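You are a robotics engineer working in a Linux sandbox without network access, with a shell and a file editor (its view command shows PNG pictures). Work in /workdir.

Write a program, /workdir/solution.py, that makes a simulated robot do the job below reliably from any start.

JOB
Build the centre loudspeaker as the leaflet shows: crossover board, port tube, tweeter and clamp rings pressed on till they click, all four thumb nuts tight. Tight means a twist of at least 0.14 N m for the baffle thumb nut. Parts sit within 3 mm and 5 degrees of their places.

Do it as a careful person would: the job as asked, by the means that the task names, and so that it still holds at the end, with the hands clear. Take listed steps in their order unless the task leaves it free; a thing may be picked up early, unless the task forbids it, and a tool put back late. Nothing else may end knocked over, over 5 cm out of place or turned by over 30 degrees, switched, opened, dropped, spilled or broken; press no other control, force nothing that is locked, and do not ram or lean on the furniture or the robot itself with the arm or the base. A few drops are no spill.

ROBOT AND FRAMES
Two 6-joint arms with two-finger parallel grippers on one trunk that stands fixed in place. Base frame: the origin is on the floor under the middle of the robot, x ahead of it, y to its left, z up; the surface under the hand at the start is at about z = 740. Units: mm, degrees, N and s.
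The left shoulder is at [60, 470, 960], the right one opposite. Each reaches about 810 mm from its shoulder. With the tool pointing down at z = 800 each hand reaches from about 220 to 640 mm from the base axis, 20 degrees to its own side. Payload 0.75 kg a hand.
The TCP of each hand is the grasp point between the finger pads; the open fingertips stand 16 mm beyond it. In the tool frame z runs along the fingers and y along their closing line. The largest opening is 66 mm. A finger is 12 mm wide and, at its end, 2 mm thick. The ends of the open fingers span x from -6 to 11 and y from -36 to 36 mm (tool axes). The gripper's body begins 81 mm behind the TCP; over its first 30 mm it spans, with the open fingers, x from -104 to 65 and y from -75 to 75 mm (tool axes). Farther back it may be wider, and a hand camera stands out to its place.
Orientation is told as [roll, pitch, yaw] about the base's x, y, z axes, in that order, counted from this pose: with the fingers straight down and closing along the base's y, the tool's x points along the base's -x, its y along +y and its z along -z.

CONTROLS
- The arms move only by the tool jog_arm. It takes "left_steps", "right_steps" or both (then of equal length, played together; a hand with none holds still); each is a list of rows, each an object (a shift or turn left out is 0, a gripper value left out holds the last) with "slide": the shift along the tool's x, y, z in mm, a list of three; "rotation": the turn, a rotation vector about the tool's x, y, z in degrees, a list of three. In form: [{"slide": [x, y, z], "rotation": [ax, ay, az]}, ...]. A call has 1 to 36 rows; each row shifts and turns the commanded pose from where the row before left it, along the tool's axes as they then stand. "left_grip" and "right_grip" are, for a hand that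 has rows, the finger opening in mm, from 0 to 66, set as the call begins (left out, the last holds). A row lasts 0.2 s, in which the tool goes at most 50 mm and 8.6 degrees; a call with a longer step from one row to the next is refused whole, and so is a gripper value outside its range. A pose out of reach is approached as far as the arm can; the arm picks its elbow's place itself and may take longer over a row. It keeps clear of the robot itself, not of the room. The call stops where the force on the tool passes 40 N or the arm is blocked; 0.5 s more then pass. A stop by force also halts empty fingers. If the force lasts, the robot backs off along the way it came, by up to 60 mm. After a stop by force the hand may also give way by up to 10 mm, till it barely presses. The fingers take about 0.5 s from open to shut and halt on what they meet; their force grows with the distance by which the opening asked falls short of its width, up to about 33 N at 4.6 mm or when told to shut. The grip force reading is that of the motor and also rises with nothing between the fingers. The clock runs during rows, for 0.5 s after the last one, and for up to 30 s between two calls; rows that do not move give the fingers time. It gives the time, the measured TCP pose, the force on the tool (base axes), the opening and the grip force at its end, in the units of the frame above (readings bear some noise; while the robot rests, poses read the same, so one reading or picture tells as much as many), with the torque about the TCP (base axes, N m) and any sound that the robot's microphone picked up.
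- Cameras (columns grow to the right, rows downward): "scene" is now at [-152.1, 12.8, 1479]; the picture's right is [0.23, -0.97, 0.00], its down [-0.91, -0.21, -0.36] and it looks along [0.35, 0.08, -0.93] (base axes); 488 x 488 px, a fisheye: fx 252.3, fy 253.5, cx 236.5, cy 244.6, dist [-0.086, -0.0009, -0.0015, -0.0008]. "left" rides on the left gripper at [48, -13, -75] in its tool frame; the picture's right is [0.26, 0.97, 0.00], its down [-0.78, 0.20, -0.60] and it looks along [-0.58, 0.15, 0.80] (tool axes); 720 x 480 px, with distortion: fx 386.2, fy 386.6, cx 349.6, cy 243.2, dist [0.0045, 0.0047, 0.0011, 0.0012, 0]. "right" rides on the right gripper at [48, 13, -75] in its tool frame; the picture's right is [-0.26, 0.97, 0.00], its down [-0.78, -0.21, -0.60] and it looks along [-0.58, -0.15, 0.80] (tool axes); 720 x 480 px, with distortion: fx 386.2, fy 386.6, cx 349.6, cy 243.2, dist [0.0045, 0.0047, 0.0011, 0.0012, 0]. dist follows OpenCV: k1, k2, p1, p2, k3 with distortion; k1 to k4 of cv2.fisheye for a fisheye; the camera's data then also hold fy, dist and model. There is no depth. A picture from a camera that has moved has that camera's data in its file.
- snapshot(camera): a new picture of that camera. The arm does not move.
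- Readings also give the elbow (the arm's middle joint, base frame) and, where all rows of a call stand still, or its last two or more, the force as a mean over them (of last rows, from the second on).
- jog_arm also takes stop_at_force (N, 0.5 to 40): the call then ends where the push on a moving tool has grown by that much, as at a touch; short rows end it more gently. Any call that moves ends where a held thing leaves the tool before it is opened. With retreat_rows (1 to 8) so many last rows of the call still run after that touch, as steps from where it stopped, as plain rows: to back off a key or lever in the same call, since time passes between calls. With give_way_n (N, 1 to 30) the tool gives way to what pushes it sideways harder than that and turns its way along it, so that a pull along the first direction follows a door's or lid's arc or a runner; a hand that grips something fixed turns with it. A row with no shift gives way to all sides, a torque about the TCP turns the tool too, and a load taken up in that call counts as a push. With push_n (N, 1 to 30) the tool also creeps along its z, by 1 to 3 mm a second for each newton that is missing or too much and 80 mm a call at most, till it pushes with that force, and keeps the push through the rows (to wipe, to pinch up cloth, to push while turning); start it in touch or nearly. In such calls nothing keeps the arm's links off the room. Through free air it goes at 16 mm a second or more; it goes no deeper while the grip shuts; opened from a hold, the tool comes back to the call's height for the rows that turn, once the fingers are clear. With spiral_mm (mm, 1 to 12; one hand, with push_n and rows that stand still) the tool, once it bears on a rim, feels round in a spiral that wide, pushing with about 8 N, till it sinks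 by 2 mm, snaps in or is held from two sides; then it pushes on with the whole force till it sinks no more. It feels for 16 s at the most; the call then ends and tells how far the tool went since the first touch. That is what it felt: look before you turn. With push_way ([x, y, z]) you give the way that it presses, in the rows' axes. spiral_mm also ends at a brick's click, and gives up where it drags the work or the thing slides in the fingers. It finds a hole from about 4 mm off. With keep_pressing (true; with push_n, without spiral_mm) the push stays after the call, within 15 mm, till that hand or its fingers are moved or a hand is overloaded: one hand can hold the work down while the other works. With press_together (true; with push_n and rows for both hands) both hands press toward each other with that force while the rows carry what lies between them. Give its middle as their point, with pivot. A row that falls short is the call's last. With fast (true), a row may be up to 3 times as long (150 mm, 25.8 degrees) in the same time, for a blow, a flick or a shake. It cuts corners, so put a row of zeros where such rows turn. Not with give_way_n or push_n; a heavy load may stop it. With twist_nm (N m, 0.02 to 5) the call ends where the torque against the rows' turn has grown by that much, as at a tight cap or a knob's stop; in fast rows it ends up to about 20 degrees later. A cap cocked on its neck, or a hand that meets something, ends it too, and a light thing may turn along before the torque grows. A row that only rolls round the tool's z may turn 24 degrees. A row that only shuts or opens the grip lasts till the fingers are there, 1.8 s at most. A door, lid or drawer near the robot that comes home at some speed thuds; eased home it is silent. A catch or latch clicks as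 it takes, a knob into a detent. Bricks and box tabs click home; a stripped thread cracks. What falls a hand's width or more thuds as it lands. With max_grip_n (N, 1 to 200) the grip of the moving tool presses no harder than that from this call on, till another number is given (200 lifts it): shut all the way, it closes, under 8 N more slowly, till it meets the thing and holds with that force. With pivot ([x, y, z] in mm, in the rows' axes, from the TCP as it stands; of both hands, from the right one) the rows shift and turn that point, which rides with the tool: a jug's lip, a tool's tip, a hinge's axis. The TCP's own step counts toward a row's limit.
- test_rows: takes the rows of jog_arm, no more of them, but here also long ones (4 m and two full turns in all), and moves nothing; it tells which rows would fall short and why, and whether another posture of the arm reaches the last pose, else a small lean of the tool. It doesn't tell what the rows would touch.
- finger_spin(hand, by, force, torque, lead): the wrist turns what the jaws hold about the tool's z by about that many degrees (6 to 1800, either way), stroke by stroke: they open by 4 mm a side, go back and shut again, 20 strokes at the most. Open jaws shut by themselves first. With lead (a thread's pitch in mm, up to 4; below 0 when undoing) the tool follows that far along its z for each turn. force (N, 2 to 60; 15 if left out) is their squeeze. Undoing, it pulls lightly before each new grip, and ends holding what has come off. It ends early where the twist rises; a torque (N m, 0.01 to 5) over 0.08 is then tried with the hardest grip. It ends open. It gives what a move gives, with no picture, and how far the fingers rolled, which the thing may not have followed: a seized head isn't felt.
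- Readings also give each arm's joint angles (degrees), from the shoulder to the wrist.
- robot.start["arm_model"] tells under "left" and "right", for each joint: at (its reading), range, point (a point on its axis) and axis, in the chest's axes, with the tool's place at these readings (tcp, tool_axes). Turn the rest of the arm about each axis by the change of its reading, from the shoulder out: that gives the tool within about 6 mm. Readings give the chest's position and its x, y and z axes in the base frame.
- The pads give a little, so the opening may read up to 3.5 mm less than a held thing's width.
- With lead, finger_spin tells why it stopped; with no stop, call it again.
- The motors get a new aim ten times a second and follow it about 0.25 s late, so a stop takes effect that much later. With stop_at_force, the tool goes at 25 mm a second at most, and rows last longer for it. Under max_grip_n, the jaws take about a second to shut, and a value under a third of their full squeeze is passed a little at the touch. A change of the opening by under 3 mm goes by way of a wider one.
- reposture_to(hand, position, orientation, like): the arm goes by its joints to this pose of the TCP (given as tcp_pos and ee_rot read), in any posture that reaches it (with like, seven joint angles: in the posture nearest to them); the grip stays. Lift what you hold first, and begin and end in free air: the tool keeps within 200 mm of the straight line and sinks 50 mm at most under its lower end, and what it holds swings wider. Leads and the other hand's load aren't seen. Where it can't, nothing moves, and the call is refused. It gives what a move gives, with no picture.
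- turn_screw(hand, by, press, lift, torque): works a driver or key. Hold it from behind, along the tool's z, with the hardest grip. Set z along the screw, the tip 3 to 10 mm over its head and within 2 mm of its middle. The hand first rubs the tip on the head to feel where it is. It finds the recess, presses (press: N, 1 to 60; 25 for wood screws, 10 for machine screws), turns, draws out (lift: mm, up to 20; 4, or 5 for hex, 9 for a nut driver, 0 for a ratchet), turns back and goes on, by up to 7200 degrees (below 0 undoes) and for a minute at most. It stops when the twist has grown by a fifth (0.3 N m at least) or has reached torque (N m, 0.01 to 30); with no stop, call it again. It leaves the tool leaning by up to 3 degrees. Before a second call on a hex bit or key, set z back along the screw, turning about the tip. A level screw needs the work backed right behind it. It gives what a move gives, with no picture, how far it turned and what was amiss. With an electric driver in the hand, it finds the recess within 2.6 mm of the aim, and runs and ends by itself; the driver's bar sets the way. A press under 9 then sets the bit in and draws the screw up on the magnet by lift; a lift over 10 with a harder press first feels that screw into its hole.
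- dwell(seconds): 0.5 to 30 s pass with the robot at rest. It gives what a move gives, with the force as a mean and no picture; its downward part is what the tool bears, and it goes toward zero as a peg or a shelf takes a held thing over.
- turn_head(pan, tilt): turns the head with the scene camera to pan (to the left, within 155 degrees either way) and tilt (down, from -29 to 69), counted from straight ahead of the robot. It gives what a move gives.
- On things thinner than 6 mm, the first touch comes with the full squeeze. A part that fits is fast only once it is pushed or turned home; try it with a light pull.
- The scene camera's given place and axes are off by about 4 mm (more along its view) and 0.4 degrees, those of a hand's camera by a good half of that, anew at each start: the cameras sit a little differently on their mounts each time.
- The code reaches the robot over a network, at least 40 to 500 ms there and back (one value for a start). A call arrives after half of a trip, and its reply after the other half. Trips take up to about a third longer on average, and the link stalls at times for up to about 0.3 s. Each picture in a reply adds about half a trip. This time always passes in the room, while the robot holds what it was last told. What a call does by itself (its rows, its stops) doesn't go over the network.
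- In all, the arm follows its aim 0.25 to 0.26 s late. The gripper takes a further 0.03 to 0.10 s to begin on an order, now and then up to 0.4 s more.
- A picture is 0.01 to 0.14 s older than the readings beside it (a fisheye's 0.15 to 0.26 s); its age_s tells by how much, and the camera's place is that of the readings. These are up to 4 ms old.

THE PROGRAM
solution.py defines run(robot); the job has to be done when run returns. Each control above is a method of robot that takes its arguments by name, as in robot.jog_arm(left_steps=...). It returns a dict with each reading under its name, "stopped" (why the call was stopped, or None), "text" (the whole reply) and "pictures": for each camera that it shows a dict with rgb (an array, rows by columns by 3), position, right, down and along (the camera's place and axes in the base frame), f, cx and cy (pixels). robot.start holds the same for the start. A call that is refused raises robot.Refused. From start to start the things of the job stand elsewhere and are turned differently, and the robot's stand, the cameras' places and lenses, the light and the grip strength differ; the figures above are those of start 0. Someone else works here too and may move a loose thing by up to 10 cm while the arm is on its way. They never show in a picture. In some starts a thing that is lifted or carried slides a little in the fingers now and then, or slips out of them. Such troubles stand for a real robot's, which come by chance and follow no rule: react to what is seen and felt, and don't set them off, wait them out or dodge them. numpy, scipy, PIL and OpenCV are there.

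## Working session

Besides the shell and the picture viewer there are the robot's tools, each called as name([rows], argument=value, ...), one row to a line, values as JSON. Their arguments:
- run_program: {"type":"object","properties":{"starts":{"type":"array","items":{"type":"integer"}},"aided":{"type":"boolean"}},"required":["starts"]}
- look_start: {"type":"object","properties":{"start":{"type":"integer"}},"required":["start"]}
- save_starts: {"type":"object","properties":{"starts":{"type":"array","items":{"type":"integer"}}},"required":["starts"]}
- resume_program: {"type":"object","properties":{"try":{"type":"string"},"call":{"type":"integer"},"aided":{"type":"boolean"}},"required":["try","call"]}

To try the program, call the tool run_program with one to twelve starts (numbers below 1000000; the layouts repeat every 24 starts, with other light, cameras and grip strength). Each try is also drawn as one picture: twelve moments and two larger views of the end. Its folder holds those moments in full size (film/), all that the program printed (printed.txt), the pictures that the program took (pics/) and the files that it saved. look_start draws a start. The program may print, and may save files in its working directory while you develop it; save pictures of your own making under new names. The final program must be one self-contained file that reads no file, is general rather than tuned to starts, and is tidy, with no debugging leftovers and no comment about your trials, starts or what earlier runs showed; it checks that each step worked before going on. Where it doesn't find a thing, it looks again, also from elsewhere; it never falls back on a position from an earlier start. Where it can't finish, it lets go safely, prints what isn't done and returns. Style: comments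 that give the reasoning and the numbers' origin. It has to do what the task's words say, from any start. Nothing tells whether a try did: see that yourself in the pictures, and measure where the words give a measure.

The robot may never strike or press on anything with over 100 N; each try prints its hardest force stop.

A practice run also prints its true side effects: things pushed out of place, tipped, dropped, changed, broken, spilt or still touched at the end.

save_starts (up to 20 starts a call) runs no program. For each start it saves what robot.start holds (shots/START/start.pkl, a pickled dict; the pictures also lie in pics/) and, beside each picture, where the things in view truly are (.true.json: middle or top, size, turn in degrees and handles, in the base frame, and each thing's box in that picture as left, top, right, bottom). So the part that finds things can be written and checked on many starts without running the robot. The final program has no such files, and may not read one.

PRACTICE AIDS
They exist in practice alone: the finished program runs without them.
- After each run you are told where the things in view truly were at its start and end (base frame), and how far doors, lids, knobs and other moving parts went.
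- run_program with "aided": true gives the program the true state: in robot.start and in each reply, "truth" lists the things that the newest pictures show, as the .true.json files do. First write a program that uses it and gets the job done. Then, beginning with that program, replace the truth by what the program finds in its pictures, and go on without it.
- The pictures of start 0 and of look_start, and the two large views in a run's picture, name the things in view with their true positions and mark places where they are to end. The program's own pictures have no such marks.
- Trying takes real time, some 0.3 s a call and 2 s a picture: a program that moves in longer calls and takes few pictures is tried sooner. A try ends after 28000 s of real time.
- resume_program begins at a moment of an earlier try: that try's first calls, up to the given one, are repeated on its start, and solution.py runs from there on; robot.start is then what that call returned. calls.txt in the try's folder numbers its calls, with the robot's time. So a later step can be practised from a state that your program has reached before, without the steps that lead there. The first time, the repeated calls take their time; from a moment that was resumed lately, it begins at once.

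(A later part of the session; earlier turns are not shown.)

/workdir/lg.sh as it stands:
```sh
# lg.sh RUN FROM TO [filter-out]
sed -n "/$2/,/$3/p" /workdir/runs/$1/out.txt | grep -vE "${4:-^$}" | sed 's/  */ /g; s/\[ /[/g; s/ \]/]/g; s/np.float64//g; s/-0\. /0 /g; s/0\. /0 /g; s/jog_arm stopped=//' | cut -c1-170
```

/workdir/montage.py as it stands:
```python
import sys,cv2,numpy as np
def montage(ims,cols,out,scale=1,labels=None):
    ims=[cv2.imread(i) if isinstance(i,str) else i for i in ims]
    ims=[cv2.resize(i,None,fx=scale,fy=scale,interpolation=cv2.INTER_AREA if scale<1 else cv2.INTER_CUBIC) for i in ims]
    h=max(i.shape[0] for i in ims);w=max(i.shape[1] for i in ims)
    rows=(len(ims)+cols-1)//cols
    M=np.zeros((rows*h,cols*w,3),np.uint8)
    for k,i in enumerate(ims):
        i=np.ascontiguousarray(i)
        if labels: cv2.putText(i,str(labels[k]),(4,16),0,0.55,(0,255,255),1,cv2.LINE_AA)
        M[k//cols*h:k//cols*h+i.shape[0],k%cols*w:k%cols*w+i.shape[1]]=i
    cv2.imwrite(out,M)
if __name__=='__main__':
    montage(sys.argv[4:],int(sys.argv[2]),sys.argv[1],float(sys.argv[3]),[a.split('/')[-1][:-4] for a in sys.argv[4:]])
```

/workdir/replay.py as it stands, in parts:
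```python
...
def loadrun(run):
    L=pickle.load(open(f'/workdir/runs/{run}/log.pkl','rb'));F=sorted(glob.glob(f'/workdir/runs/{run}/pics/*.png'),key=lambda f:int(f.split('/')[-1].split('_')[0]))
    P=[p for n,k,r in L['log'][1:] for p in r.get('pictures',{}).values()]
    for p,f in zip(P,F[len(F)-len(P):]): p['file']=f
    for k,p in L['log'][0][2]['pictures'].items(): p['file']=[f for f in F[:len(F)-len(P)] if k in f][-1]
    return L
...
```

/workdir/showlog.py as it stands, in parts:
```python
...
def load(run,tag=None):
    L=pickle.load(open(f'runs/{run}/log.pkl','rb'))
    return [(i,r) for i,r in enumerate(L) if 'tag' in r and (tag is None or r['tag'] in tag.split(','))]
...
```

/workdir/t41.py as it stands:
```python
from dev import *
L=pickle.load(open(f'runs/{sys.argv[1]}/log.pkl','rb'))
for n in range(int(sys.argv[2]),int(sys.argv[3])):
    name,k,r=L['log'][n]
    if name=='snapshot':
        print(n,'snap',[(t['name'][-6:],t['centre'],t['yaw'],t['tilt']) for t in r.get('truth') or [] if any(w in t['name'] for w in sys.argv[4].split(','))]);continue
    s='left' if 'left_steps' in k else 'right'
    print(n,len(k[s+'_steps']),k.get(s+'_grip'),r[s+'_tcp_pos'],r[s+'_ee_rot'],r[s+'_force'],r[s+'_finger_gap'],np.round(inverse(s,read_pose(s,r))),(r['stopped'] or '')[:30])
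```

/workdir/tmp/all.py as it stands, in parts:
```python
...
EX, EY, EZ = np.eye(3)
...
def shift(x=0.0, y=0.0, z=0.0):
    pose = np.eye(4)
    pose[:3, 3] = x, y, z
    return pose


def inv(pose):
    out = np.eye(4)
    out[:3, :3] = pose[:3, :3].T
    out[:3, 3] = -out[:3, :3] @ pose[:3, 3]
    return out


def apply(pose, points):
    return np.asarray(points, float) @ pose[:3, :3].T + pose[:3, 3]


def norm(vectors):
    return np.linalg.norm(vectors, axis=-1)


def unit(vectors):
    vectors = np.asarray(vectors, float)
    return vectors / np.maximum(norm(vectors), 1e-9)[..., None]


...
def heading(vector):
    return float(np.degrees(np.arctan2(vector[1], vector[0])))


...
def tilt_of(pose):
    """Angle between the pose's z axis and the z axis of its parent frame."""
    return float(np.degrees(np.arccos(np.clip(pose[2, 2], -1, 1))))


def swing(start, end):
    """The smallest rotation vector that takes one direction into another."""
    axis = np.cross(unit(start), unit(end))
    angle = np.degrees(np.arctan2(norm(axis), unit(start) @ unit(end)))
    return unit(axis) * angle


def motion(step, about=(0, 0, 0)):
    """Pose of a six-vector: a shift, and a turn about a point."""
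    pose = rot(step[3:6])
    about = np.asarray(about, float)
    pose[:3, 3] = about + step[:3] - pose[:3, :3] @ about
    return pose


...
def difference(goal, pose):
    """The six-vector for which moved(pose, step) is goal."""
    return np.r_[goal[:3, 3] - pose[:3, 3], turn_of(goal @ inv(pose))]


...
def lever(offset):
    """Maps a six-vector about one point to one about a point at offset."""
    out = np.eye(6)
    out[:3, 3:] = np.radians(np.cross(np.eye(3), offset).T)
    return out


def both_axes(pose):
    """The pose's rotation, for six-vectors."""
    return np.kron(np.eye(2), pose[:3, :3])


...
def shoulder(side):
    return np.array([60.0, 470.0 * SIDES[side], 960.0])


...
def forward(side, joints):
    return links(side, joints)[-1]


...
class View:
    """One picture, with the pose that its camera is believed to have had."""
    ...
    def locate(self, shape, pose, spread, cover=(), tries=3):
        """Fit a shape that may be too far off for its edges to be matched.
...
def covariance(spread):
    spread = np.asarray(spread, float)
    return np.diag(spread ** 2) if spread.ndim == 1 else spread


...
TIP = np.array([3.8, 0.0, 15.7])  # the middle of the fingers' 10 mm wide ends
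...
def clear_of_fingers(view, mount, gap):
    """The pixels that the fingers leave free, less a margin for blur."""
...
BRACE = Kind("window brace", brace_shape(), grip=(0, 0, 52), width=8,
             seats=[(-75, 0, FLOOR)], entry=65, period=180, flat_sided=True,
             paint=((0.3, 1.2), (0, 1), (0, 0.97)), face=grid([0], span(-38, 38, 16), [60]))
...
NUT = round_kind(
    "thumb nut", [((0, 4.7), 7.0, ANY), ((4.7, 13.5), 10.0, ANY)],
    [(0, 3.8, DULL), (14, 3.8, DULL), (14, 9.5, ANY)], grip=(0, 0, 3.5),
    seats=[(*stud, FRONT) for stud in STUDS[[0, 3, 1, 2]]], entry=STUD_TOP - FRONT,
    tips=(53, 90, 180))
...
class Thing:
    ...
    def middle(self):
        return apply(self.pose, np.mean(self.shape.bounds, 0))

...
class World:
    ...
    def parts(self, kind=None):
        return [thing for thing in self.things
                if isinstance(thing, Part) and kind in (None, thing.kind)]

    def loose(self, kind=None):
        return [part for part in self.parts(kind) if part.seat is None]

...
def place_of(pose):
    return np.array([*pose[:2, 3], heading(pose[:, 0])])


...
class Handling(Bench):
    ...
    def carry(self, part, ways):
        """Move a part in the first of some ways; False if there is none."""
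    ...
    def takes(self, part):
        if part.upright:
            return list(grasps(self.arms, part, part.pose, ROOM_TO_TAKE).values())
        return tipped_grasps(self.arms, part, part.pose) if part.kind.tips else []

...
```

```bash
cd /workdir; grep TRUE runs/023_start8/out.txt | cut -c1-260; python3 t41.py 023_start8 303 350 brace,cabinet | cut -c1-190 | grep -E "snap|^30[6-9]|^31[067]"; python3 show.py 023_start8 3 0.6 305 313 323 336 349 463
```

```text
  TRUE board [([30.0, 0.0, 25.0], [14.0, 36.0], 0, 1)]
  TRUE brace [([-72.0, -8.3, 54.0], [9.0, 100.0], 90, 179)]
  TRUE pad [([-34.2, -0.5, 20.0], [9.0, 31.0], 0, -180)]
  TRUE pad [([-33.1, 0.4, 20.0], [9.0, 31.0], 0, -180), ([96.4, 0.1, 23.0], [9.0, 37.0], 9, -180)]
  TRUE front [([1.0, -0.5, 79.0], [75.0, 84.0], 0, 0)]
  TRUE nut [([-133.5, -44.4, 91.0], [84.0, 98.0], 0, 42)]
  TRUE nut [([-133.8, -43.8, 91.0], [84.0, 98.0], 0, 42), ([134.8, 44.5, 91.0], [84.0, 98.0], 0, 29)]
  TRUE nut [([-133.6, -42.6, 91.0], [84.0, 98.0], 0, 42), ([-97.8, 36.2, 94.0], [81.0, 107.0], 90, 47), ([-133.5, 45.5, 91.0], [84.0, 98.0], 0, 9), ([134.6, 43.1, 91.0], [84.0, 98.0], 0, 28)]
  TRUE nut [([-134.2, -44.2, 91.0], [84.0, 98.0], 0, 42), ([133.8, -44.6, 91.0], [84.0, 98.0], 0, -112), ([-134.8, 43.8, 91.0], [84.0, 98.0], 0, 9), ([133.3, 43.4, 91.0], [84.0, 98.0], 0, 29)]
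  TRUE tweeter [([15.0, -0.6, 81.0], [68.0, 93.0], 0, -41)]
  TRUE tube [([-103.0, 0.4, 66.0], [39.0, 93.0], 0, -79)]
  TRUE woofer [([-45.0, -0.6, 71.0], [50.0, 92.0], 0, -54)]
  TRUE woofer [([-45.0, -0.6, 71.0], [50.0, 92.0], 0, -54), ([75.0, -1.8, 71.0], [50.0, 92.0], 0, 113)]
  TRUE ring [([-45.0, -0.6, 90.0], [84.0, 96.0], 0, -161)]
  TRUE ring [([-45.0, -0.6, 90.0], [84.0, 96.0], 0, -162), ([75.0, -1.8, 90.0], [84.0, 96.0], 0, 12)]
303 snap [('abinet', [287.0, 53.0, 788.0], -90.0, 0), (' brace', [286.0, 123.0, 884.0], 90.0, 1)]
305 snap [('abinet', [287.0, 53.0, 788.0], -90.0, 0), (' brace', [286.0, 124.0, 860.0], 90.0, 1)]
306 1 None [284.3, 127.1, 891.8] [2.0, 0.6, 0.4] [2.0, -2.5, 5.5] 7.0 [57. 18. 99. -1. 65. 58.] 
307 1 None [283.9, 127.0, 888.0] [1.8, 0.6, 0.4] [1.0, -2.5, 5.4] 7.0 [57. 18. 99. -1. 64. 58.] 
308 6 None [284.6, 127.2, 876.6] [1.7, 0.6, 0.2] [2.3, -3.5, 7.3] 7.0 [ 57.  19. 100.  -0.  62.  57.] 
309 8 None [285.2, 123.8, 870.1] [0.4, -0.1, 0.0] [0.8, -2.6, 20.6] 7.6 [ 57.  19. 101.  -0.  60.  57.] 
310 2 None [283.7, 124.2, 863.3] [1.4, -0.1, 0.2] [-2.4, 2.5, -0.4] 7.2 [ 58.  20. 101.  -1.  59.  58.] stopped in row 2 (left hand): 
313 snap [('abinet', [286.0, 54.0, 788.0], -89.0, 0), (' brace', [285.0, 127.0, 866.0], 90.0, 3)]
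316 7 None [282.2, 123.6, 873.0] [1.7, -2.0, -0.6] [0.6, -3.1, 6.0] 7.1 [ 59.  19. 101.  -3.  60.  60.] 
317 7 None [280.2, 121.8, 860.1] [1.1, -2.2, -0.8] [0.0, -4.3, 13.8] 7.2 [ 59.  20. 103.  -3.  57.  60.] 
323 snap [('abinet', [291.0, 55.0, 788.0], -89.0, 0), (' brace', [289.0, 124.0, 873.0], 90.0, 19)]
336 snap [('abinet', [287.0, 61.0, 788.0], -88.0, 0), (' brace', [302.0, 126.0, 877.0], 89.0, 43)]
349 snap [('abinet', [280.0, 61.0, 788.0], -85.0, 0), (' brace', [266.0, 126.0, 794.0], 94.0, 90)]
6
```

View /workdir/tmp/m.png

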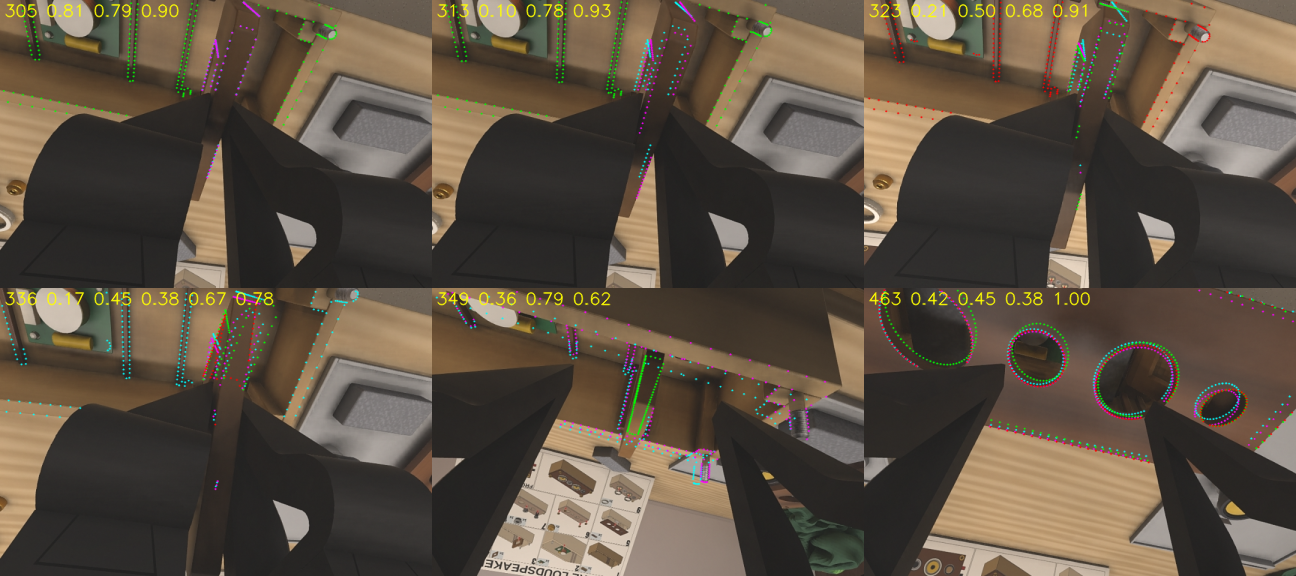

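```bash
cd /workdir; cat > t49.py <<'EOF'
from dev import *
import re
R={}
for d in sorted(glob.glob('runs/02[13]_*')):
    L=pickle.load(open(d+'/log.pkl','rb'));t=open(d+'/out.txt').read()
    steps=[(int(m[2]),m[1].split()[-1]) for m in re.finditer(r'STEP (.*) (\d+)',t)]
    M=L['moves']
    for i,m in enumerate(M):
        if m['k'].get('push')==0 and m['k'].get('rest')==1 and m['load'] and M[i-1]['k'].get('push') is None:
            s=m['side'];f=lambda q:apply(forward(s,q),TIP+EZ*10)
            out=unit((f(m['goal'])-shoulder(s))*[1,1,0]);A=np.array([out,np.cross(EZ,out),EZ])
            e=A@(f(m['q'])-f(m['goal']));p=M[i-1];e0=A@(f(p['q'])-f(p['goal']))
            R.setdefault((m['load'].split()[-1],bool(e[2]>3.5)),[]).append(np.r_[e0,e,norm((f(m['goal'])-shoulder(s))[:2])])
for k,v in sorted(R.items()): print(k,len(v),np.mean(v,0).round(1),np.std(v,0).round(1))
EOF
python3 t49.py; grep -h -E "STEP|  seen" runs/02[13]_*/out.txt | awk '/STEP/{k=$(NF-1)} /seen/{a[k]=a[k]" "$2} END{for(k in a) print k,a[k]}' | cut -c1-400
```

```text
('baffle', False) 9 [ -0.4  -0.   -0.4   0.   -0.1   0.3 467.8] [ 0.5  0.2  0.6  0.8  0.4  1.3 48.3]
('baffle', True) 7 [ -0.2  -0.1  -1.1   1.    0.1   8.7 517.2] [ 0.4  0.5  0.5  1.1  0.4  0.8 29.6]
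('board', False) 8 [ -0.1   0.   -0.4   0.3  -0.    2.1 514.9] [ 0.5  0.2  0.3  0.8  0.6  0.8 44.8]
('board', True) 22 [  0.    0.1  -0.3   1.2   1.    6.4 545.3] [ 0.6  0.7  1.1  0.8  1.2  0.9 35. ]
('brace', False) 20 [ -0.2  -0.1  -0.3   0.8  -0.1   1.3 446.8] [ 0.7  0.4  1.2  0.8  0.6  1.3 45.6]
('brace', True) 10 [  0.   -0.   -0.3   0.4  -0.6   4.4 473.6] [ 0.3  0.2  1.2  0.5  0.5  1.  43.1]
('nut', False) 25 [ -0.9   0.   -0.5  -0.6   0.3   1.7 453. ] [ 5.4  0.5  3.6  5.4  0.6  1.6 96.1]
('nut', True) 42 [  0.1  -0.   -0.4   2.6  -0.1   7.4 483.3] [ 0.5  0.3  1.2  1.5  0.5  1.2 98. ]
('pad', False) 28 [ -0.2  -0.1  -0.3   0.4  -0.1   0.3 500. ] [ 0.4  0.4  0.8  0.6  0.5  1.3 68.1]
('ring', False) 1 [  0.6  -0.2  -0.2   0.5  -0.7   1.7 505.7] [0. 0. 0. 0. 0. 0. 0.]
('ring', True) 1 [  0.2  -0.7  -0.2   1.1  -0.5   5.8 392.1] [0. 0. 0. 0. 0. 0. 0.]
('tube', False) 2 [ -0.    0.7  -1.5  -0.2  -0.    0.1 419.4] [ 0.   0.7  0.7  0.6  0.3  0.1 52.5]
('tube', True) 1 [  0.1   0.   -1.1   5.1  -0.2   8.5 348.7] [0. 0. 0. 0. 0. 0. 0.]
('tweeter', False) 3 [ -0.4   0.1  -1.6   0.1   0.5   0.6 527.8] [ 0.5  0.3  1.2  0.3  0.7  0.9 60. ]
('tweeter', True) 1 [  0.3  -0.5  -0.7   4.   -0.8  11.1 623.7] [0. 0. 0. 0. 0. 0. 0.]
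('woofer', False) 9 [  0.7   0.2   2.5   1.    0.1  -0.  464.2] [ 0.9  0.4  2.4  1.7  0.5  2.3 99. ]
('woofer', True) 42 [  1.    0.1   4.4   3.6   0.1  13.2 601.1] [ 0.9  0.6  1.7  0.9  0.5  2.1 88.9]
woofer  0.00 0.00 1.00 1.00
nut  0.88 0.81 0.82 0.87 0.91 0.79 0.90 0.82 0.85 0.87 0.85 0.81 0.72 0.77 0.24 0.81 0.93 0.84 0.87 0.17 0.30 0.18 0.26 0.15 0.28 0.18 0.32 0.33 0.42 0.24 0.55 0.29 0.55 0.25 0.57 0.24 0.20 0.25 0.28 0.20 0.22 0.16 0.26 0.88 0.88 0.87 0.82 0.80 0.87 0.88 0.38 0.51 0.38 0.35 0.27 0.45 0.43 0.47 0.18 0.31 0.18 0.28 0.22 0.28 0.12 0.32 0.88 0.79 0.70 0.86 0.92 0.82 0.48 0.44 0.54 0.44 0.51 0.32 0.49 
pad  1.00 0.90 0.98 0.83 0.99 0.88 0.99 1.00 0.94 0.95 0.82 0.94 0.76 0.91 0.81 0.99 0.99 0.98 1.00 0.93 0.98 1.00 0.99 0.98 0.99 1.00 1.00 0.92
board  0.95 0.81 0.91 0.81 0.81 0.85 0.85 0.81 0.86 0.83 0.85 0.96 0.92 0.92 0.92 0.82 0.93 0.80 0.82
ring  0.97 1.00 1.00
tube  1.00 1.00 1.00 1.00 1.00 1.00
brace  0.94 0.86 0.79 0.95 0.83 0.88 0.79 0.77 0.86 0.82 0.86 0.80 0.81 0.62
baffle  1.00 0.99 0.97 0.96 0.99 1.00 1.00 1.00 0.99 0.98 0.99 0.99 0.98 0.38 1.00 0.89
tweeter  1.00 1.00 1.00 1.00 0.36 0.63 0.33 0.59 0.41 0.53 0.53 0.54 1.00 1.00
```

```bash
cd /workdir; python3 t41.py 023_start18 683 728 nut,driver | cut -c1-230 | grep -vE "^(69[4-9]|70[0-1]|70[5-9]|71[0-2]|71[6-9]) [0-9]" | head -40; python3 show.py 023_start18 3 0.6 683 686 695 709 720 907
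```

```text
683 snap [('mb nut', [454.0, 189.0, 831.0], 119.0, 0), ('mb nut', [613.0, -404.0, 753.0], -178.0, 0), ('r tray', [515.0, -293.0, 746.0], -89.0, 0)]
684 1 42.0 [616.4, -404.1, 819.1] [0.6, 2.0, -32.9] [-17.4, -2.3, -0.2] 41.7 [ 6. 53. 52.  2. 76. 39.] 
685 4 None [616.4, -405.9, 791.4] [0.6, 1.2, -32.9] [0.5, -0.3, 4.3] 41.7 [ 6. 54. 55.  1. 72. 39.] 
686 snap [('mb nut', [454.0, 189.0, 831.0], 119.0, 0), ('mb nut', [613.0, -404.0, 753.0], -178.0, 0), ('r tray', [515.0, -293.0, 746.0], -89.0, 0)]
687 2 None [614.5, -405.7, 777.6] [0.3, 1.9, -33.1] [-11.7, -0.4, 3.5] 41.7 [ 6. 56. 55.  2. 71. 39.] 
688 1 None [617.4, -405.6, 770.4] [0.8, 1.3, -33.2] [-2.2, 0.1, 2.9] 41.7 [ 6. 56. 55.  2. 70. 39.] 
689 1 None [618.6, -406.3, 767.6] [1.0, 1.0, -33.3] [4.1, 0.6, 4.2] 41.7 [ 6. 57. 55.  2. 69. 39.] 
690 1 None [617.9, -407.9, 765.4] [0.5, 0.9, -33.1] [-5.7, -1.6, 3.1] 41.7 [ 6. 57. 55.  1. 69. 39.] 
691 1 0.0 [617.7, -406.0, 765.1] [0.6, 1.0, -32.2] [-2.4, -0.2, 5.3] 3.7 [ 6. 57. 55.  1. 69. 38.] 
692 1 42.0 [617.4, -406.8, 764.6] [0.5, 1.0, -32.6] [-2.2, -0.8, 5.1] 41.6 [ 6. 57. 55.  1. 69. 38.] 
693 5 None [618.1, -407.1, 796.2] [0.9, 0.6, -32.6] [1.1, 0.5, -6.6] 41.6 [ 6. 54. 55.  1. 72. 38.] 
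695 snap [('mb nut', [454.0, 189.0, 831.0], 119.0, 0), ('mb nut', [604.0, -386.0, 753.0], 100.0, 0), ('r tray', [585.0, -246.0, 746.0], -118.0, 0)]
698 snap [('mb nut', [454.0, 189.0, 831.0], 119.0, 0), ('mb nut', [604.0, -386.0, 753.0], 100.0, 0), ('r tray', [585.0, -246.0, 746.0], -118.0, 0)]
702 1 None [607.8, -389.2, 769.1] [0.5, 1.1, -63.0] [-1.8, 1.1, 10.1] 41.2 [ 8. 54. 59.  1. 67. 70.] 
703 1 42.0 [607.9, -389.2, 769.1] [0.5, 1.1, -63.0] [-8.1, -0.2, 9.7] 41.2 [ 8. 54. 59.  1. 67. 70.] 
704 6 None [608.0, -389.2, 797.2] [0.8, 1.1, -63.0] [2.6, 0.1, -7.0] 41.7 [ 8. 51. 59.  1. 69. 70.] 
706 snap [('mb nut', [454.0, 189.0, 831.0], 119.0, 0), ('mb nut', [606.0, -386.0, 753.0], 100.0, 0), ('r tray', [587.0, -246.0, 746.0], -118.0, 0)]
709 snap [('mb nut', [454.0, 189.0, 831.0], 119.0, 0), ('mb nut', [606.0, -386.0, 753.0], 100.0, 0), ('r tray', [587.0, -246.0, 746.0], -118.0, 0)]
713 1 None [610.7, -385.8, 769.2] [1.4, 0.2, 11.9] [-2.9, -0.9, 11.2] 41.8 [ 8. 55. 57.  1. 68. -4.] 
714 1 42.0 [610.7, -385.8, 769.2] [1.4, 0.2, 11.9] [-3.3, 0.0, 12.5] 41.8 [ 8. 55. 57.  1. 68. -4.] 
715 5 None [611.8, -385.5, 796.6] [1.4, -0.2, 12.0] [-1.7, 0.7, -7.1] 41.7 [ 8. 53. 57.  1. 71. -4.] 
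717 snap [('mb nut', [454.0, 189.0, 831.0], 119.0, 0), ('mb nut', [607.0, -385.0, 753.0], 100.0, 0), ('r tray', [587.0, -246.0, 746.0], -118.0, 0)]
720 snap [('mb nut', [454.0, 189.0, 831.0], 119.0, 0), ('mb nut', [607.0, -385.0, 753.0], 100.0, 0), ('r tray', [587.0, -246.0, 746.0], -118.0, 0)]
721 2 None [609.5, -387.1, 777.3] [0.7, 1.7, -18.0] [-16.9, -2.1, 4.0] 41.9 [ 8. 55. 56.  1. 70. 26.] 
722 1 None [612.1, -387.7, 769.9] [1.0, 0.8, -18.2] [4.6, 1.0, 3.8] 41.9 [ 8. 55. 56.  1. 68. 26.] 
723 1 None [611.5, -387.4, 764.0] [1.1, 1.3, -18.3] [-20.0, -2.7, 3.6] 41.9 [ 8. 56. 56.  2. 68. 26.] 
724 1 None [612.0, -388.3, 765.0] [0.8, 1.0, -18.2] [13.9, 1.8, -6.0] 41.9 [ 8. 56. 56.  1. 68. 26.] 
725 1 0.0 [612.9, -387.9, 768.1] [1.0, 0.6, -18.0] [6.0, 0.2, -7.1] 20.0 [ 8. 56. 56.  1. 68. 26.] 
726 6 None [613.9, -387.3, 805.3] [1.3, 0.1, -17.9] [11.0, 2.9, -4.8] 0.2 [ 8. 52. 56.  1. 72. 26.] 
727 6 66.0 [585.3, -394.8, 914.1] [12.6, -8.4, -50.4] [16.6, 2.9, -0.1] 66.1 [ 8. 28. 80. -1. 57. 58.] 
6
```

View /workdir/tmp/m.png

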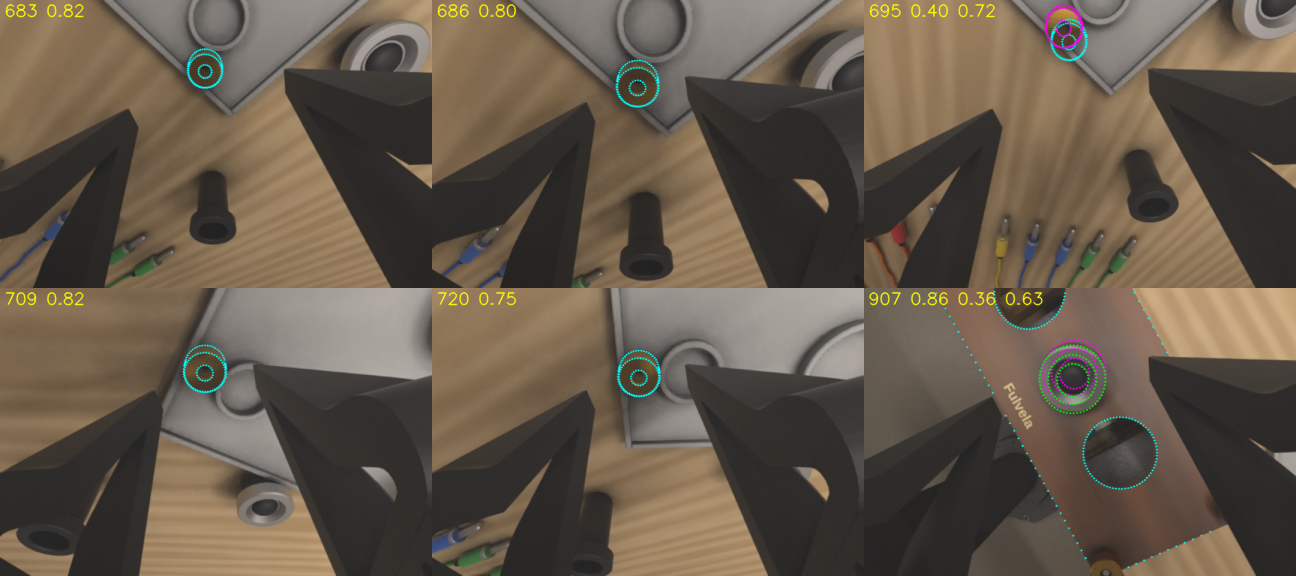

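```bash
cd /workdir; grep -B7 -A6 "at 695" runs/023_start2/out.txt | cut -c1-150; python3 t41.py 023_start2 0 705 cabinet | grep "snap \[(" | awk '{k=$4$5$6$7; if(k!=p) print; p=k}' | tail -5; grep -E "carry clamp" -A6 runs/023_start2/out.txt | cut -c1-120; echo; grep -E "nut  |close nut|carry" runs/023_start20/out.txt | cut -c1-150; echo; sh lg.sh 023_start12 "at 468" "at 573" "cab " | tail -22
```

```text
  cab 0.12 22 [0.4 5.  0.6 0.6]
  cab 0.86 170 [ 6.9 13.3 -0.2  3.1]
  nut 0.94 79 0.0 [-0.2  0.2  0.4] 688
  twists [] 0.0 692
  cab 0.05 5 [-0.5  0.1  0.1 -0.1]
  cab 0.69 53 [-15.6  15.1  -0.1  -4. ]
Trying again: the cabinet is no longer where it stood.
  at 695
  cab 0.67 52 [ 0.1  1.   0.3 -0.7]
  cab 0.66 52 [ 0.2  1.   0.3 -0.8]
  nut 0.85 110 0.4 [-1.8  1.3 -0.1] 701
  cab 0.83 86 [ 1.7 -0.5  0.1 -0.6]
  nut 0.93 121 0.4 [-0.2  0.5 -0.1] 704
  [706] jog_arm stopped=stopped in row 24 (right hand): the held thing left the tool; the commanded pose is now the measured one heard=None
carry clamp ring [487. 124. 746.] 0 -> [460. 243. 746.] 0 131
  watch 1.00 153 [-0.3  0.6  0.2  0. ] 133
  watch 0.96 146 [ 0.1  0.1  0.  -0. ] 136
  pick clamp ring left lean 0 gap 66.0 miss [0.2 0.  0.5] 140
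  hold 0.81 0.90 143 gap 58.9 [-0.3 -0.1  0.   0.2 -0.8 -0. ] 143
  hold 0.88 0.88 140 gap 58.9  145
  recheck crossover board 0.95 312

  close nut [ 637. -263.  747.] 0.96 ['0.95+0.81', '0.92+0.49', '0.90+0.38', '0.97+0.50'] 90
  close nut [593.  47. 747.] 0.95 ['0.97+0.86', '0.95+0.50', '0.86+0.40', '0.94+0.49'] 95
  close nut [265. -99. 747.] 0.92 ['0.96+0.84', '0.92+0.44', '0.87+0.43', '0.96+0.47'] 100
  close nut [ 576. -302.  747.] 0.85 ['0.62+0.46', '0.61+0.30', '0.58+0.22', '0.65+0.42'] 105
  close nut [ 445. -649.  747.] 0.70 ['0.63+0.20', '0.64+0.30', '0.69+0.42', '0.64+0.19'] 109
  close nut [ 485. -649.  747.] 0.69 ['0.62+0.21', '0.64+0.29', '0.68+0.32', '0.61+0.20'] 113
  close nut [ 485. -649.  747.] 0.68 ['0.63+0.22', '0.64+0.24', '0.67+0.32', '0.62+0.23'] 148
  close nut [ 445. -649.  747.] 0.68 ['0.65+0.26', '0.64+0.23', '0.72+0.44', '0.64+0.24'] 152
  close nut [ 576. -302.  747.] 0.65 ['0.30+0.46', '0.30+0.07', '0.30+0.18', '0.32+0.04'] 156
  close nut [ 570. -295.  747.] 0.64 ['0.31+0.10', '0.30+0.09', '0.30+0.09', '0.32+0.06'] 160
  close nut [ 445. -649.  747.] 0.72 ['0.64+0.25', '0.64+0.23', '0.70+0.45', '0.64+0.23'] 195
  close nut [ 485. -649.  747.] 0.67 ['0.63+0.26', '0.64+0.30', '0.67+0.36', '0.62+0.22'] 199
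  close nut [ 573. -354.  747.] 0.63 ['0.93+0.69', '0.92+0.38', '0.83+0.25', '0.94+0.53'] 203
  thumb nut        [ 635. -261.  747.] tilt 0 ('err', array([-3. ,  1.7, -0.2]), 0, 0)
  thumb nut        [590.  46. 747.] tilt 0 ('err', array([-2.6,  1.3, -0.2]), 0, 0)
  thumb nut        [ 263. -102.  747.] tilt 0 ('err', array([-2.4,  1.2, -0.2]), 0, 0)
  thumb nut        [ 575. -354.  747.] tilt 0 ('err', array([-2.4,  1. , -0.2]), 0, 0)
carry felt pad [330. 104. 751.] 0 -> [350. 260. 746.] 0 203
carry woofer [333. -99. 761.] 0 -> [ 330. -225.  746.] 0 223
carry felt pad [350. 260. 757.] 0 -> [460.   3. 740.] 0 377
carry thumb nut [ 635. -261.  747.] 0 -> [302. -16. 824.] 0 613

 hold 0.32 0.87 65 gap 18.3 [0.2 0.2 -1.2 0.1 0.3 -0.] 519
 forced [-0.26 1.98 0.]
 hold 0.89 0.95 72 gap 18.3 [-0.1 0 0.5 -0.1 0 0.] 521
 hold 0.93 0.93 71 gap 18.3 523
 over 2.5 [-0.9 0 12.4 -0.2 0.2 -0.]
 lower 4.0 [1.1 0.8 10.5 0.3 -0.5 0.] [3. -2. 16.] 529
 [530] stopped in row 2 (left hand): it sank and bears again, or is held from two sides; the commanded pose is now th heard=None
 feel 10.5 [-2.5 -6. 3.5 0.4 0.1 0.2] [-1. 0 2.] 530 
 seen 0.88 115 [0.5 0.4 -0.1 -0.3 0.3 -0.] 534
 nut 0.79 103 6.0 [0.5 -0.5 0.2] 536
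 nut 0.82 107 6.2 [0.2 -0.6 0.3] 539
 nut 0.89 116 5.6 [-1. 0.5 0.] 544
 nut 0.85 110 4.7 [-1.5 0.9 0.] 548
 nut 0.87 113 3.8 [-1.9 -0.2 0.] 554
 nut 0.88 115 2.9 [-1.2 0.4 0.] 559
 nut 0.83 108 2.0 [-2.5 0 -0.1] 563
 nut 0.88 114 0.9 [-0.6 0.1 0.1] 567
 [571] stopped in row 23 (left hand): the held thing left the tool; the commanded pose is now the measured one heard=None
 nut 0.28 36 0.1 [2.4 -3.8 0.4] 573
 nut 0.27 35 0.1 [10.1 -3.1 0.5] 573
Trying again: the thumb nut is not between the fingers.
 at 573Traceback (most recent call last):
  File "/workdir/t41.py", line 8, in <module>
    print(n,len(k[s+'_steps']),k.get(s+'_grip'),r[s+'_tcp_pos'],r[s+'_ee_rot'],r[s+'_force'],r[s+'_finger_gap'],np.round(inverse(s,read_pose(s,r))),(r['stopped'] or '')[:30])
                ~^^^^^^^^^^^^
KeyError: 'right_steps'
```

```bash
cd /workdir; sed -i "s/^    s='left' if/    if name!='jog_arm': continue\n    s='left' if/" t41.py; python3 t41.py 023_start2 672 696 cabinet | cut -c1-170; echo;  python3 t41.py 023_start12 540 574 cabinet | grep -E "snap|^5(6[89]|7)" | cut -c1-170; python3 t41.py 023_start2 140 340 ring | grep -o "^[0-9]* snap.*\[4[0-9][0-9].0, 2[0-9][0-9].0, [0-9.]*\], [-0-9.]*, [0-9]*" | sed 's/snap.*\[/[/' | head -3;  python3 t41.py 023_start20 0 204 nut | grep -o "^[0-9]* snap.*\[57[0-9].0, -3[0-9][0-9].0, [0-9.]*\]" | sed 's/snap.*\[/[/' | tr '\n' ' '; python3 show.py 023_start20 3 0.6 103r 105r 203
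```

```text
672 19 32.0 [388.9, -129.7, 848.6] [-0.5, 0.7, -149.4] [2.9, 3.6, 0.6] 32.4 [  46.   31.   87.    0.   62. -165.] 
673 snap [('abinet', [359.0, 12.0, 788.0], -95.0, 0)]
674 1 None [388.9, -131.4, 847.4] [-0.7, 0.5, -149.2] [3.8, 5.5, 1.5] 32.4 [  46.   31.   87.    1.   61. -165.] 
675 1 None [388.3, -131.9, 847.0] [-0.6, 0.4, -149.2] [5.6, 6.3, 0.8] 32.4 [  46.   31.   87.    1.   61. -165.] 
676 27 18.3 [386.8, -132.6, 846.0] [-0.2, 0.3, -120.1] [-4.6, -4.4, 0.3] 19.4 [ 46.  31.  87.   0.  62. 166.] 
677 19 32.0 [386.0, -132.4, 846.3] [-0.4, 0.0, -149.7] [1.1, 0.8, 0.4] 32.3 [  46.   31.   87.    0.   62. -165.] 
678 snap [('abinet', [358.0, 12.0, 788.0], -96.0, 0)]
679 1 None [385.9, -132.6, 845.9] [-0.4, 0.0, -149.3] [6.4, 5.4, 1.2] 32.3 [  46.   31.   88.    0.   62. -165.] 
680 27 18.3 [384.9, -134.2, 843.8] [-0.5, 0.1, -119.7] [5.5, 4.7, 1.8] 19.3 [ 46.  31.  88.   1.  61. 165.] 
681 1 32.0 [384.9, -134.2, 843.8] [-0.5, 0.1, -119.9] [0.9, 0.5, 0.2] 32.4 [ 46.  31.  88.   1.  61. 165.] 
682 1 None [386.4, -132.3, 853.8] [-0.2, 1.3, -119.9] [3.6, 1.9, -5.6] 32.4 [ 46.  29.  88.   1.  61. 165.] 
683 19 32.0 [387.4, -131.4, 856.2] [-0.8, 1.4, -149.3] [-0.8, -1.3, -7.0] 32.4 [  46.   29.   88.    0.   61. -165.] 
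684 snap [('abinet', [357.0, 11.0, 788.0], -96.0, 0)]
685 2 None [385.2, -133.5, 847.7] [-0.7, 0.8, -148.7] [0.0, -0.7, 4.0] 32.4 [  46.   30.   89.    1.   61. -166.] 
686 27 18.3 [382.4, -132.2, 844.5] [0.0, 0.9, -89.1] [-0.8, 0.2, 0.0] 17.7 [ 46.  30.  89.   1.  60. 135.] stopped in row 27 (right hand)
687 13 32.0 [384.7, -135.5, 844.4] [-0.2, -0.3, 98.9] [2.0, -1.1, 1.7] 31.9 [ 46.  30.  89.   0.  61. -53.] 
688 snap [('abinet', [363.0, 24.0, 788.0], -93.0, 0)]
689 4 None [397.7, -118.9, 844.6] [0.2, 0.0, 99.4] [-11.1, -14.2, 4.3] 31.5 [ 46.  34.  82.   0.  64. -53.] 
690 1 None [398.4, -118.2, 844.0] [0.0, -0.2, 98.9] [-4.7, -9.2, 9.9] 31.5 [ 46.  34.  82.   0.  64. -53.] 
691 1 None [400.1, -115.7, 843.7] [-0.6, -0.8, 99.2] [2.0, -1.2, 11.9] 31.5 [ 46.  34.  82.   0.  63. -53.] 
692 1 0.0 [400.3, -114.7, 843.9] [-0.8, -1.0, 99.3] [-2.7, -7.6, 7.4] 0.0 [ 46.  34.  82.   0.  63. -53.] 
693 1 32.0 [400.4, -114.8, 844.0] [-0.8, -0.9, 99.3] [-0.9, -0.2, 0.2] 32.1 [ 46.  34.  82.   0.  63. -53.] 
694 9 32.0 [396.8, -111.8, 840.9] [-1.0, 0.7, -148.4] [-2.0, -2.2, 3.9] 32.1 [  46.   35.   82.    1.   63. -166.] 
695 snap [('abinet', [349.0, 39.0, 788.0], -97.0, 0)]

544 snap [('abinet', [291.0, 10.0, 788.0], -89.0, 0)]
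548 snap [('abinet', [290.0, 11.0, 788.0], -89.0, 0)]
554 snap [('abinet', [289.0, 11.0, 788.0], -88.0, 0)]
559 snap [('abinet', [289.0, 12.0, 788.0], -88.0, 0)]
563 snap [('abinet', [287.0, 12.0, 788.0], -88.0, 0)]
567 snap [('abinet', [287.0, 12.0, 788.0], -87.0, 0)]
568 1 None [239.0, 136.3, 846.2] [-2.7, -0.7, 99.7] [3.1, -4.9, -5.1] 32.3 [ 63.  16. 112.  -4.  52. 165.] 
569 1 None [236.6, 136.1, 842.5] [-2.5, -1.2, 99.5] [-3.2, 9.3, 0.6] 32.3 [ 64.  17. 112.  -3.  52. 165.] 
570 1 None [238.4, 134.9, 845.3] [-2.7, -0.7, 99.5] [0.3, -3.0, -5.9] 32.3 [ 63.  17. 111.  -4.  52. 165.] 
571 27 18.3 [240.7, 134.5, 847.4] [0.5, 2.7, -151.6] [-0.7, 0.4, 1.5] 17.9 [ 63.  17. 111.  -3.  52. -86.] stopped in row 23 (left hand):
572 11 32.0 [238.5, 135.5, 847.5] [1.7, -2.1, -11.9] [-2.8, 3.3, 1.9] 31.2 [ 63.  16. 111.  -3.  52.  54.] 
573 snap [('abinet', [296.0, -10.0, 788.0], -87.0, 0)]
145 [462.0, 242.0, 777.0], -133.0, 1
152 [465.0, 242.0, 754.0], -133.0, 4
154 [465.0, 242.0, 754.0], -133.0, 4
5 [575.0, -301.0, 747.0] 7 [575.0, -301.0, 747.0] 9 [575.0, -301.0, 747.0] 11 [575.0, -301.0, 747.0] 13 [575.0, -301.0, 747.0] 15 [575.0, -301.0, 747.0] 17 [575.0, -301.0, 747.0] 19 [575.0, -301.0, 747.0] 21 [575.0, -301.0, 747.0] 24 [575.0, -301.0, 747.0] 26 [575.0, -301.0, 747.0] 28 [575.0, -301.0, 747.0] 30 [575.0, -301.0, 747.0] 32 [575.0, -301.0, 747.0] 34 [575.0, -301.0, 747.0] 36 [575.0, -301.0, 747.0] 38 [575.0, -301.0, 747.0] 40 [575.0, -301.0, 747.0] 42 [575.0, -301.0, 747.0] 44 [575.0, -301.0, 747.0] 46 [575.0, -301.0, 747.0] 48 [575.0, -301.0, 747.0] 50 [575.0, -301.0, 747.0] 52 [575.0, -301.0, 747.0] 54 [575.0, -301.0, 747.0] 57 [575.0, -301.0, 747.0] 59 [575.0, -301.0, 747.0] 62 [575.0, -301.0, 747.0] 64 [575.0, -301.0, 747.0] 66 [575.0, -301.0, 747.0] 69 [575.0, -301.0,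 747.0] 71 [575.0, -301.0, 747.0] 73 [575.0, -301.0, 747.0] 75 [575.0, -301.0, 747.0] 77 [575.0, -301.0, 747.0] 79 [575.0, -301.0, 747.0] 81 [575.0, -301.0, 747.0] 83 [575.0, -301.0, 747.0] 86 [575.0, -301.0, 747.0] 88 [575.0, -301.0, 747.0] 90 [575.0, -301.0, 747.0] 92 [575.0, -301.0, 747.0] 95 [575.0, -301.0, 747.0] 97 [575.0, -301.0, 747.0] 100 [575.0, -301.0, 747.0] 102 [575.0, -301.0, 747.0] 105 [577.0, -355.0, 747.0] 107 [577.0, -355.0, 747.0] 109 [577.0, -355.0, 747.0] 111 [577.0, -355.0, 747.0] 113 [577.0, -355.0, 747.0] 115 [577.0, -355.0, 747.0] 117 [577.0, -355.0, 747.0] 119 [577.0, -355.0, 747.0] 121 [577.0, -355.0, 747.0] 123 [577.0, -355.0, 747.0] 125 [577.0, -355.0, 747.0] 127 [577.0, -355.0, 747.0] 129 [577.0, -355.0, 747.0] 131 [577.0, -355.0, 747.0] 134 [577.0, -355.0, 747.0] 136 [577.0, -355.0, 747.0] 138 [577.0, -355.0, 747.0] 140 [577.0, -355.0, 747.0] 143 [577.0, -355.0, 747.0] 146 [577.0, -355.0, 747.0] 150 [577.0, -355.0, 747.0] 154 [577.0, -355.0, 747.0] 156 [577.0, -355.0, 747.0] 158 [577.0, -355.0, 747.0] 160 [577.0, -355.0, 747.0] 162 [577.0, -355.0, 747.0] 164 [577.0, -355.0, 747.0] 166 [577.0, -355.0, 747.0] 170 [577.0, -355.0, 747.0] 172 [577.0, -355.0, 747.0] 178 [577.0, -355.0, 747.0] 181 [577.0, -355.0, 747.0] 183 [577.0, -355.0, 747.0] 185 [577.0, -355.0, 747.0] 187 [577.0, -355.0, 747.0] 190 [577.0, -355.0, 747.0] 195 [577.0, -355.0, 747.0] 201 [577.0, -355.0, 747.0] 203 [577.0, -355.0, 747.0] 2
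```

View /workdir/tmp/m.png

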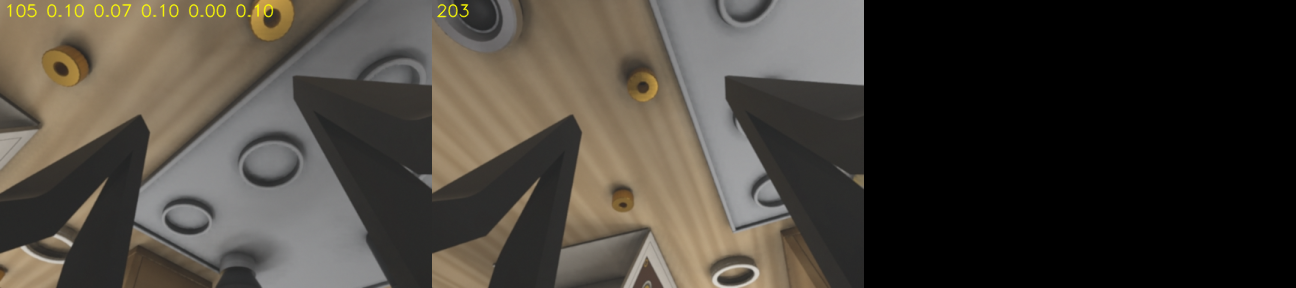

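```bash
cd /workdir; export OMP_NUM_THREADS=1; cat replay.py | head -40; cat > t50.py <<'EOF'
import pickle,glob,numpy as np
for d in sorted(glob.glob('runs/02[13]_*')):
    L=pickle.load(open(d+'/log.pkl','rb'))['log'];last=None;out=[];ev=''
    for i,(n,k,r) in enumerate(L):
        if 'twist_nm' in k: ev=('L' if 'left the tool' in r['stopped'] else 'T') if r['stopped'] else '.'
        c=[t for t in r.get('truth') or [] if 'cabinet' in t['name']]
        if c and n=='snapshot':
            if ev and last is not None:
                j=np.linalg.norm(np.subtract(c[0]['centre'],last));out.append(ev+('%d'%j if j>4 else ''))
            ev='';last=c[0]['centre']
    print(d[5:],''.join(out))
EOF
python3 t50.py
```

```text
"""replay.py RUN [file]: run a program offline on the recorded replies"""
import sys,pickle,cv2,numpy as np
import glob
def loadrun(run):
    L=pickle.load(open(f'/workdir/runs/{run}/log.pkl','rb'));F=sorted(glob.glob(f'/workdir/runs/{run}/pics/*.png'),key=lambda f:int(f.split('/')[-1].split('_')[0]))
    P=[p for n,k,r in L['log'][1:] for p in r.get('pictures',{}).values()]
    for p,f in zip(P,F[len(F)-len(P):]): p['file']=f
    for k,p in L['log'][0][2]['pictures'].items(): p['file']=[f for f in F[:len(F)-len(P)] if k in f][-1]
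    return L
class Done(BaseException):pass
class Fake:
    fake=1
    class Refused(Exception):pass
    def __init__(s,run,stop=None):
        s.log=loadrun(run)['log'];s.i=0;s.start=s.fat(s.log[0][2]);s.stop=stop
    def fat(s,r): return {**r,'pictures':{k:{**p,'rgb':cv2.imread(p['file'])[:,:,::-1].copy()} for k,p in r['pictures'].items()}}
    def __getattr__(s,n):
        def call(**kw):
            s.i+=1
            if s.i>=len(s.log) or s.log[s.i][0]!=n or s.i==s.stop: raise Done(s.i,n)
            if 'refused' in s.log[s.i][2]: raise s.Refused(s.log[s.i][2]['refused'])
            return s.fat(s.log[s.i][2])
        return call
if __name__=='__main__':
    f=sys.argv[2] if len(sys.argv)>2 else f'/workdir/runs/{sys.argv[1]}/solution.py'
    exec(compile(open(f).read(),f,'exec'))
    try: run(Fake(sys.argv[1]))
    except Done as e: print('replay ended',e)
021_start1 ..L..L..L......L......L
021_start13 ......L......L......L11
021_start2 ......L.............L4.......
021_start20 
021_start4 .....L....L.4.L6..L4......L12L5......L
021_start8 .......L.......
023_start0 .....L5LL......L
023_start12 ......L23L.............L
023_start18 .......L......L5......L......L
023_start2 ...L..........L14L.......T
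023_start20 ....................L
023_start4 
023_start6 .......
023_start8 .............................
```

```bash
cd /workdir; export OMP_NUM_THREADS=1; cat > ck.py <<'EOF'
"""load(run, checkpoint) -> job with the current sources"""
import dev,io,pickle,numpy as np
from replay import loadrun
class U(pickle.Unpickler):
    def persistent_load(s,k): return None if k=='ROBOT' else np.zeros((480,720,3),np.uint8) if k=='_BLANK' else getattr(dev,k)
def load(run,name):
    L=loadrun(run);c=[c for c in L['check'] if name in (c[0],str(c[1]))][-1]
    b=U(io.BytesIO(c[2])).load()
    for p in b.world.parts(): p.shape=p.kind.body
    b.world.tried=[];b.L=L
    return b
def view(b,n):
    k=[l for l in b.L['looks'] if l['n']==n][0];p=b.L['log'][n][2]['pictures'][k['side']]
    v=dev.View({**p,'rgb':dev.cv2.imread(p['file'])[:,:,::-1]},k['camera']);v.free=dev.clear_of_fingers(v,k['mount'],k['gap'])
    v.wood=[a for a in b.arms if a.side==k['side']][0].sample.wood;v.tool=k['camera']@dev.inv(k['mount']);v.truth=b.L['log'][n][2].get('truth');v.side=k['side']
    return v
EOF
cat > t51.py <<'EOF'
from dev import *
import ck,re
for name in ('find_parts','draw_near','nut3'):
    b=ck.load('023_start20',name);p=min(b.world.loose(NUT),key=lambda p:p.middle[0])
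    print(name,place_of(b.cabinet.pose).round(),p.middle.round(),b.world.edge[0,3].round(),[(round(g.cost),round(180-tilt_of(g.tool)),round(heading(g.tool[:,0])),g.gap) for g in b.takes(p)])
# brace: tight prior against loose one
for d in sorted(glob.glob('runs/023_*')):
    b=ck.load(d[5:],'board1');t=open(d+'/out.txt').read().split('STEP window')[1].split('STEP')[0]
    ns=[int(l.split()[-1]) for l in t.split('\n') if l.startswith('  hold')][:3];o=[]
    for n in ns:
        v=ck.view(b,n);F=[f for f in b.L['fits'] if f[0]==n and f[4][2,3]>745];f=max(F,key=lambda f:f[2]);h=inv(v.tool)@f[4]
        top=apply(h,BRACE.grip);ax=h[:3,0]*np.sign(h[1,0])
        ideal=shift(0,-top[1],0)@motion(np.r_[0,0,0,swing(ax,EY)],top)@h
        pose=v.tool@ideal;carry=lever(pose[:3,3]-apply(v.tool,TIP))@both_axes(v.tool)
        g=v.locate(BRACE.shape,pose,carry@covariance((1.2,.1,1.2,.1,2,.1))@carry.T)
        o.append('%.2f y%.1f r%.1f w%.1f > %.2f %s'%(f[2],top[1],*swing(EY,ax)[::2],g.share,difference(inv(v.tool)@g.pose,h)[[0,2,4]].round(1)))
    print(d[-2:],' | '.join(o))
EOF
python3 t51.py
```

```text
find_parts [447.  15. -90.] [ 263. -102.  747.] 229.0 [(0, 0, -150, 42.0), (1, 10, -150, 42.0), (3, 10, -45, 42.0), (6, 30, -105, 33.0), (7, 30, -105, 33.0), (6, 20, -30, 42.0), (8, 38, -105, 33.0), (8, 38, -105, 33.0), (13, 44, -105, 29.0), (13, 20, 60, 29.0), (13, 44, 105, 29.0), (14, 30, 15, 29.0), (15, 38, 75, 29.0), (13, 38, -75, 33.0), (14, 44, 75, 33.0), (15, 44, -75, 33.0), (16, 50, 75, 33.0), (17, 50, -75, 33.0)]
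draw_near [348.   6. -90.] [ 263. -102.  747.] 229.0 [(0, 0, 180, 42.0)]
nut3 [336.  30. -89.] [ 263. -102.  747.] 229.0 []
t0 0.90 y-0.1 r-0.1 w0.2 > 0.90 [0.8 0.3 0.8] | 0.76 y-0.1 r-0.1 w0.2 > 0.81 [-0.   0.1 -0.1] | 0.78 y-0.2 r0.7 w0.4 > 0.80 [0.  0.3 1.1]
12 0.81 y-0.1 r0.5 w-0.1 > 0.89 [-0.4  0.3 -0.4] | 0.85 y-0.1 r0.6 w0.1 > 0.76 [ 0.1 -0.   0.2] | 0.86 y-0.1 r0.6 w0.1 > 0.82 [0.2 0.  0.3]
18 0.74 y-0.0 r1.2 w-0.0 > 0.88 [-0.6 -0.3 -0.5] | 0.79 y-0.1 r1.2 w-0.0 > 0.80 [-0.6 -0.4 -0.6] | 0.78 y-0.1 r1.1 w-0.2 > 0.81 [-0.5 -0.3 -0.4]
t2 0.78 y0.0 r1.2 w0.0 > 0.81 [-0.1 -0.7 -0. ] | 0.76 y0.0 r1.2 w0.0 > 0.72 [-0.2 -0.9 -0.2] | 0.69 y-0.2 r0.8 w0.0 > 0.73 [-0.  0.  0.]
20 0.81 y-0.2 r0.4 w-0.2 > 0.72 [-0.3  0.3 -0.3] | 0.83 y-0.1 r0.6 w-0.1 > 0.80 [-0.3  0.2 -0.3] | 0.84 y-0.2 r0.6 w0.2 > 0.73 [ 0.3 -0.   0.6]
t4 0.90 y0.1 r0.5 w0.1 > 0.89 [-0.1 -0.3 -0.1] | 0.80 y0.1 r0.5 w0.1 > 0.95 [ 0.3 -0.6  0.6] | 0.79 y-0.2 r1.5 w0.1 > 0.95 [-0.4 -0.1 -0.3]
t6 0.85 y-0.4 r1.0 w-0.2 > 0.90 [-0.7  0.5 -0.6] | 0.84 y-0.1 r0.5 w-0.1 > 0.86 [-0.3  0.2 -0.2] | 0.90 y-0.1 r0.5 w-0.1 > 0.83 [-0.3  0.2 -0.2]
t8 0.89 y0.2 r1.2 w0.1 > 0.90 [-0.3 -1.2 -0.4] | 0.78 y0.2 r1.2 w0.1 > 0.78 [-0.4 -1.4 -0.5] | 0.81 y0.0 r1.2 w-0.1 > 0.76 [-0.5 -0.9 -0.4]
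```

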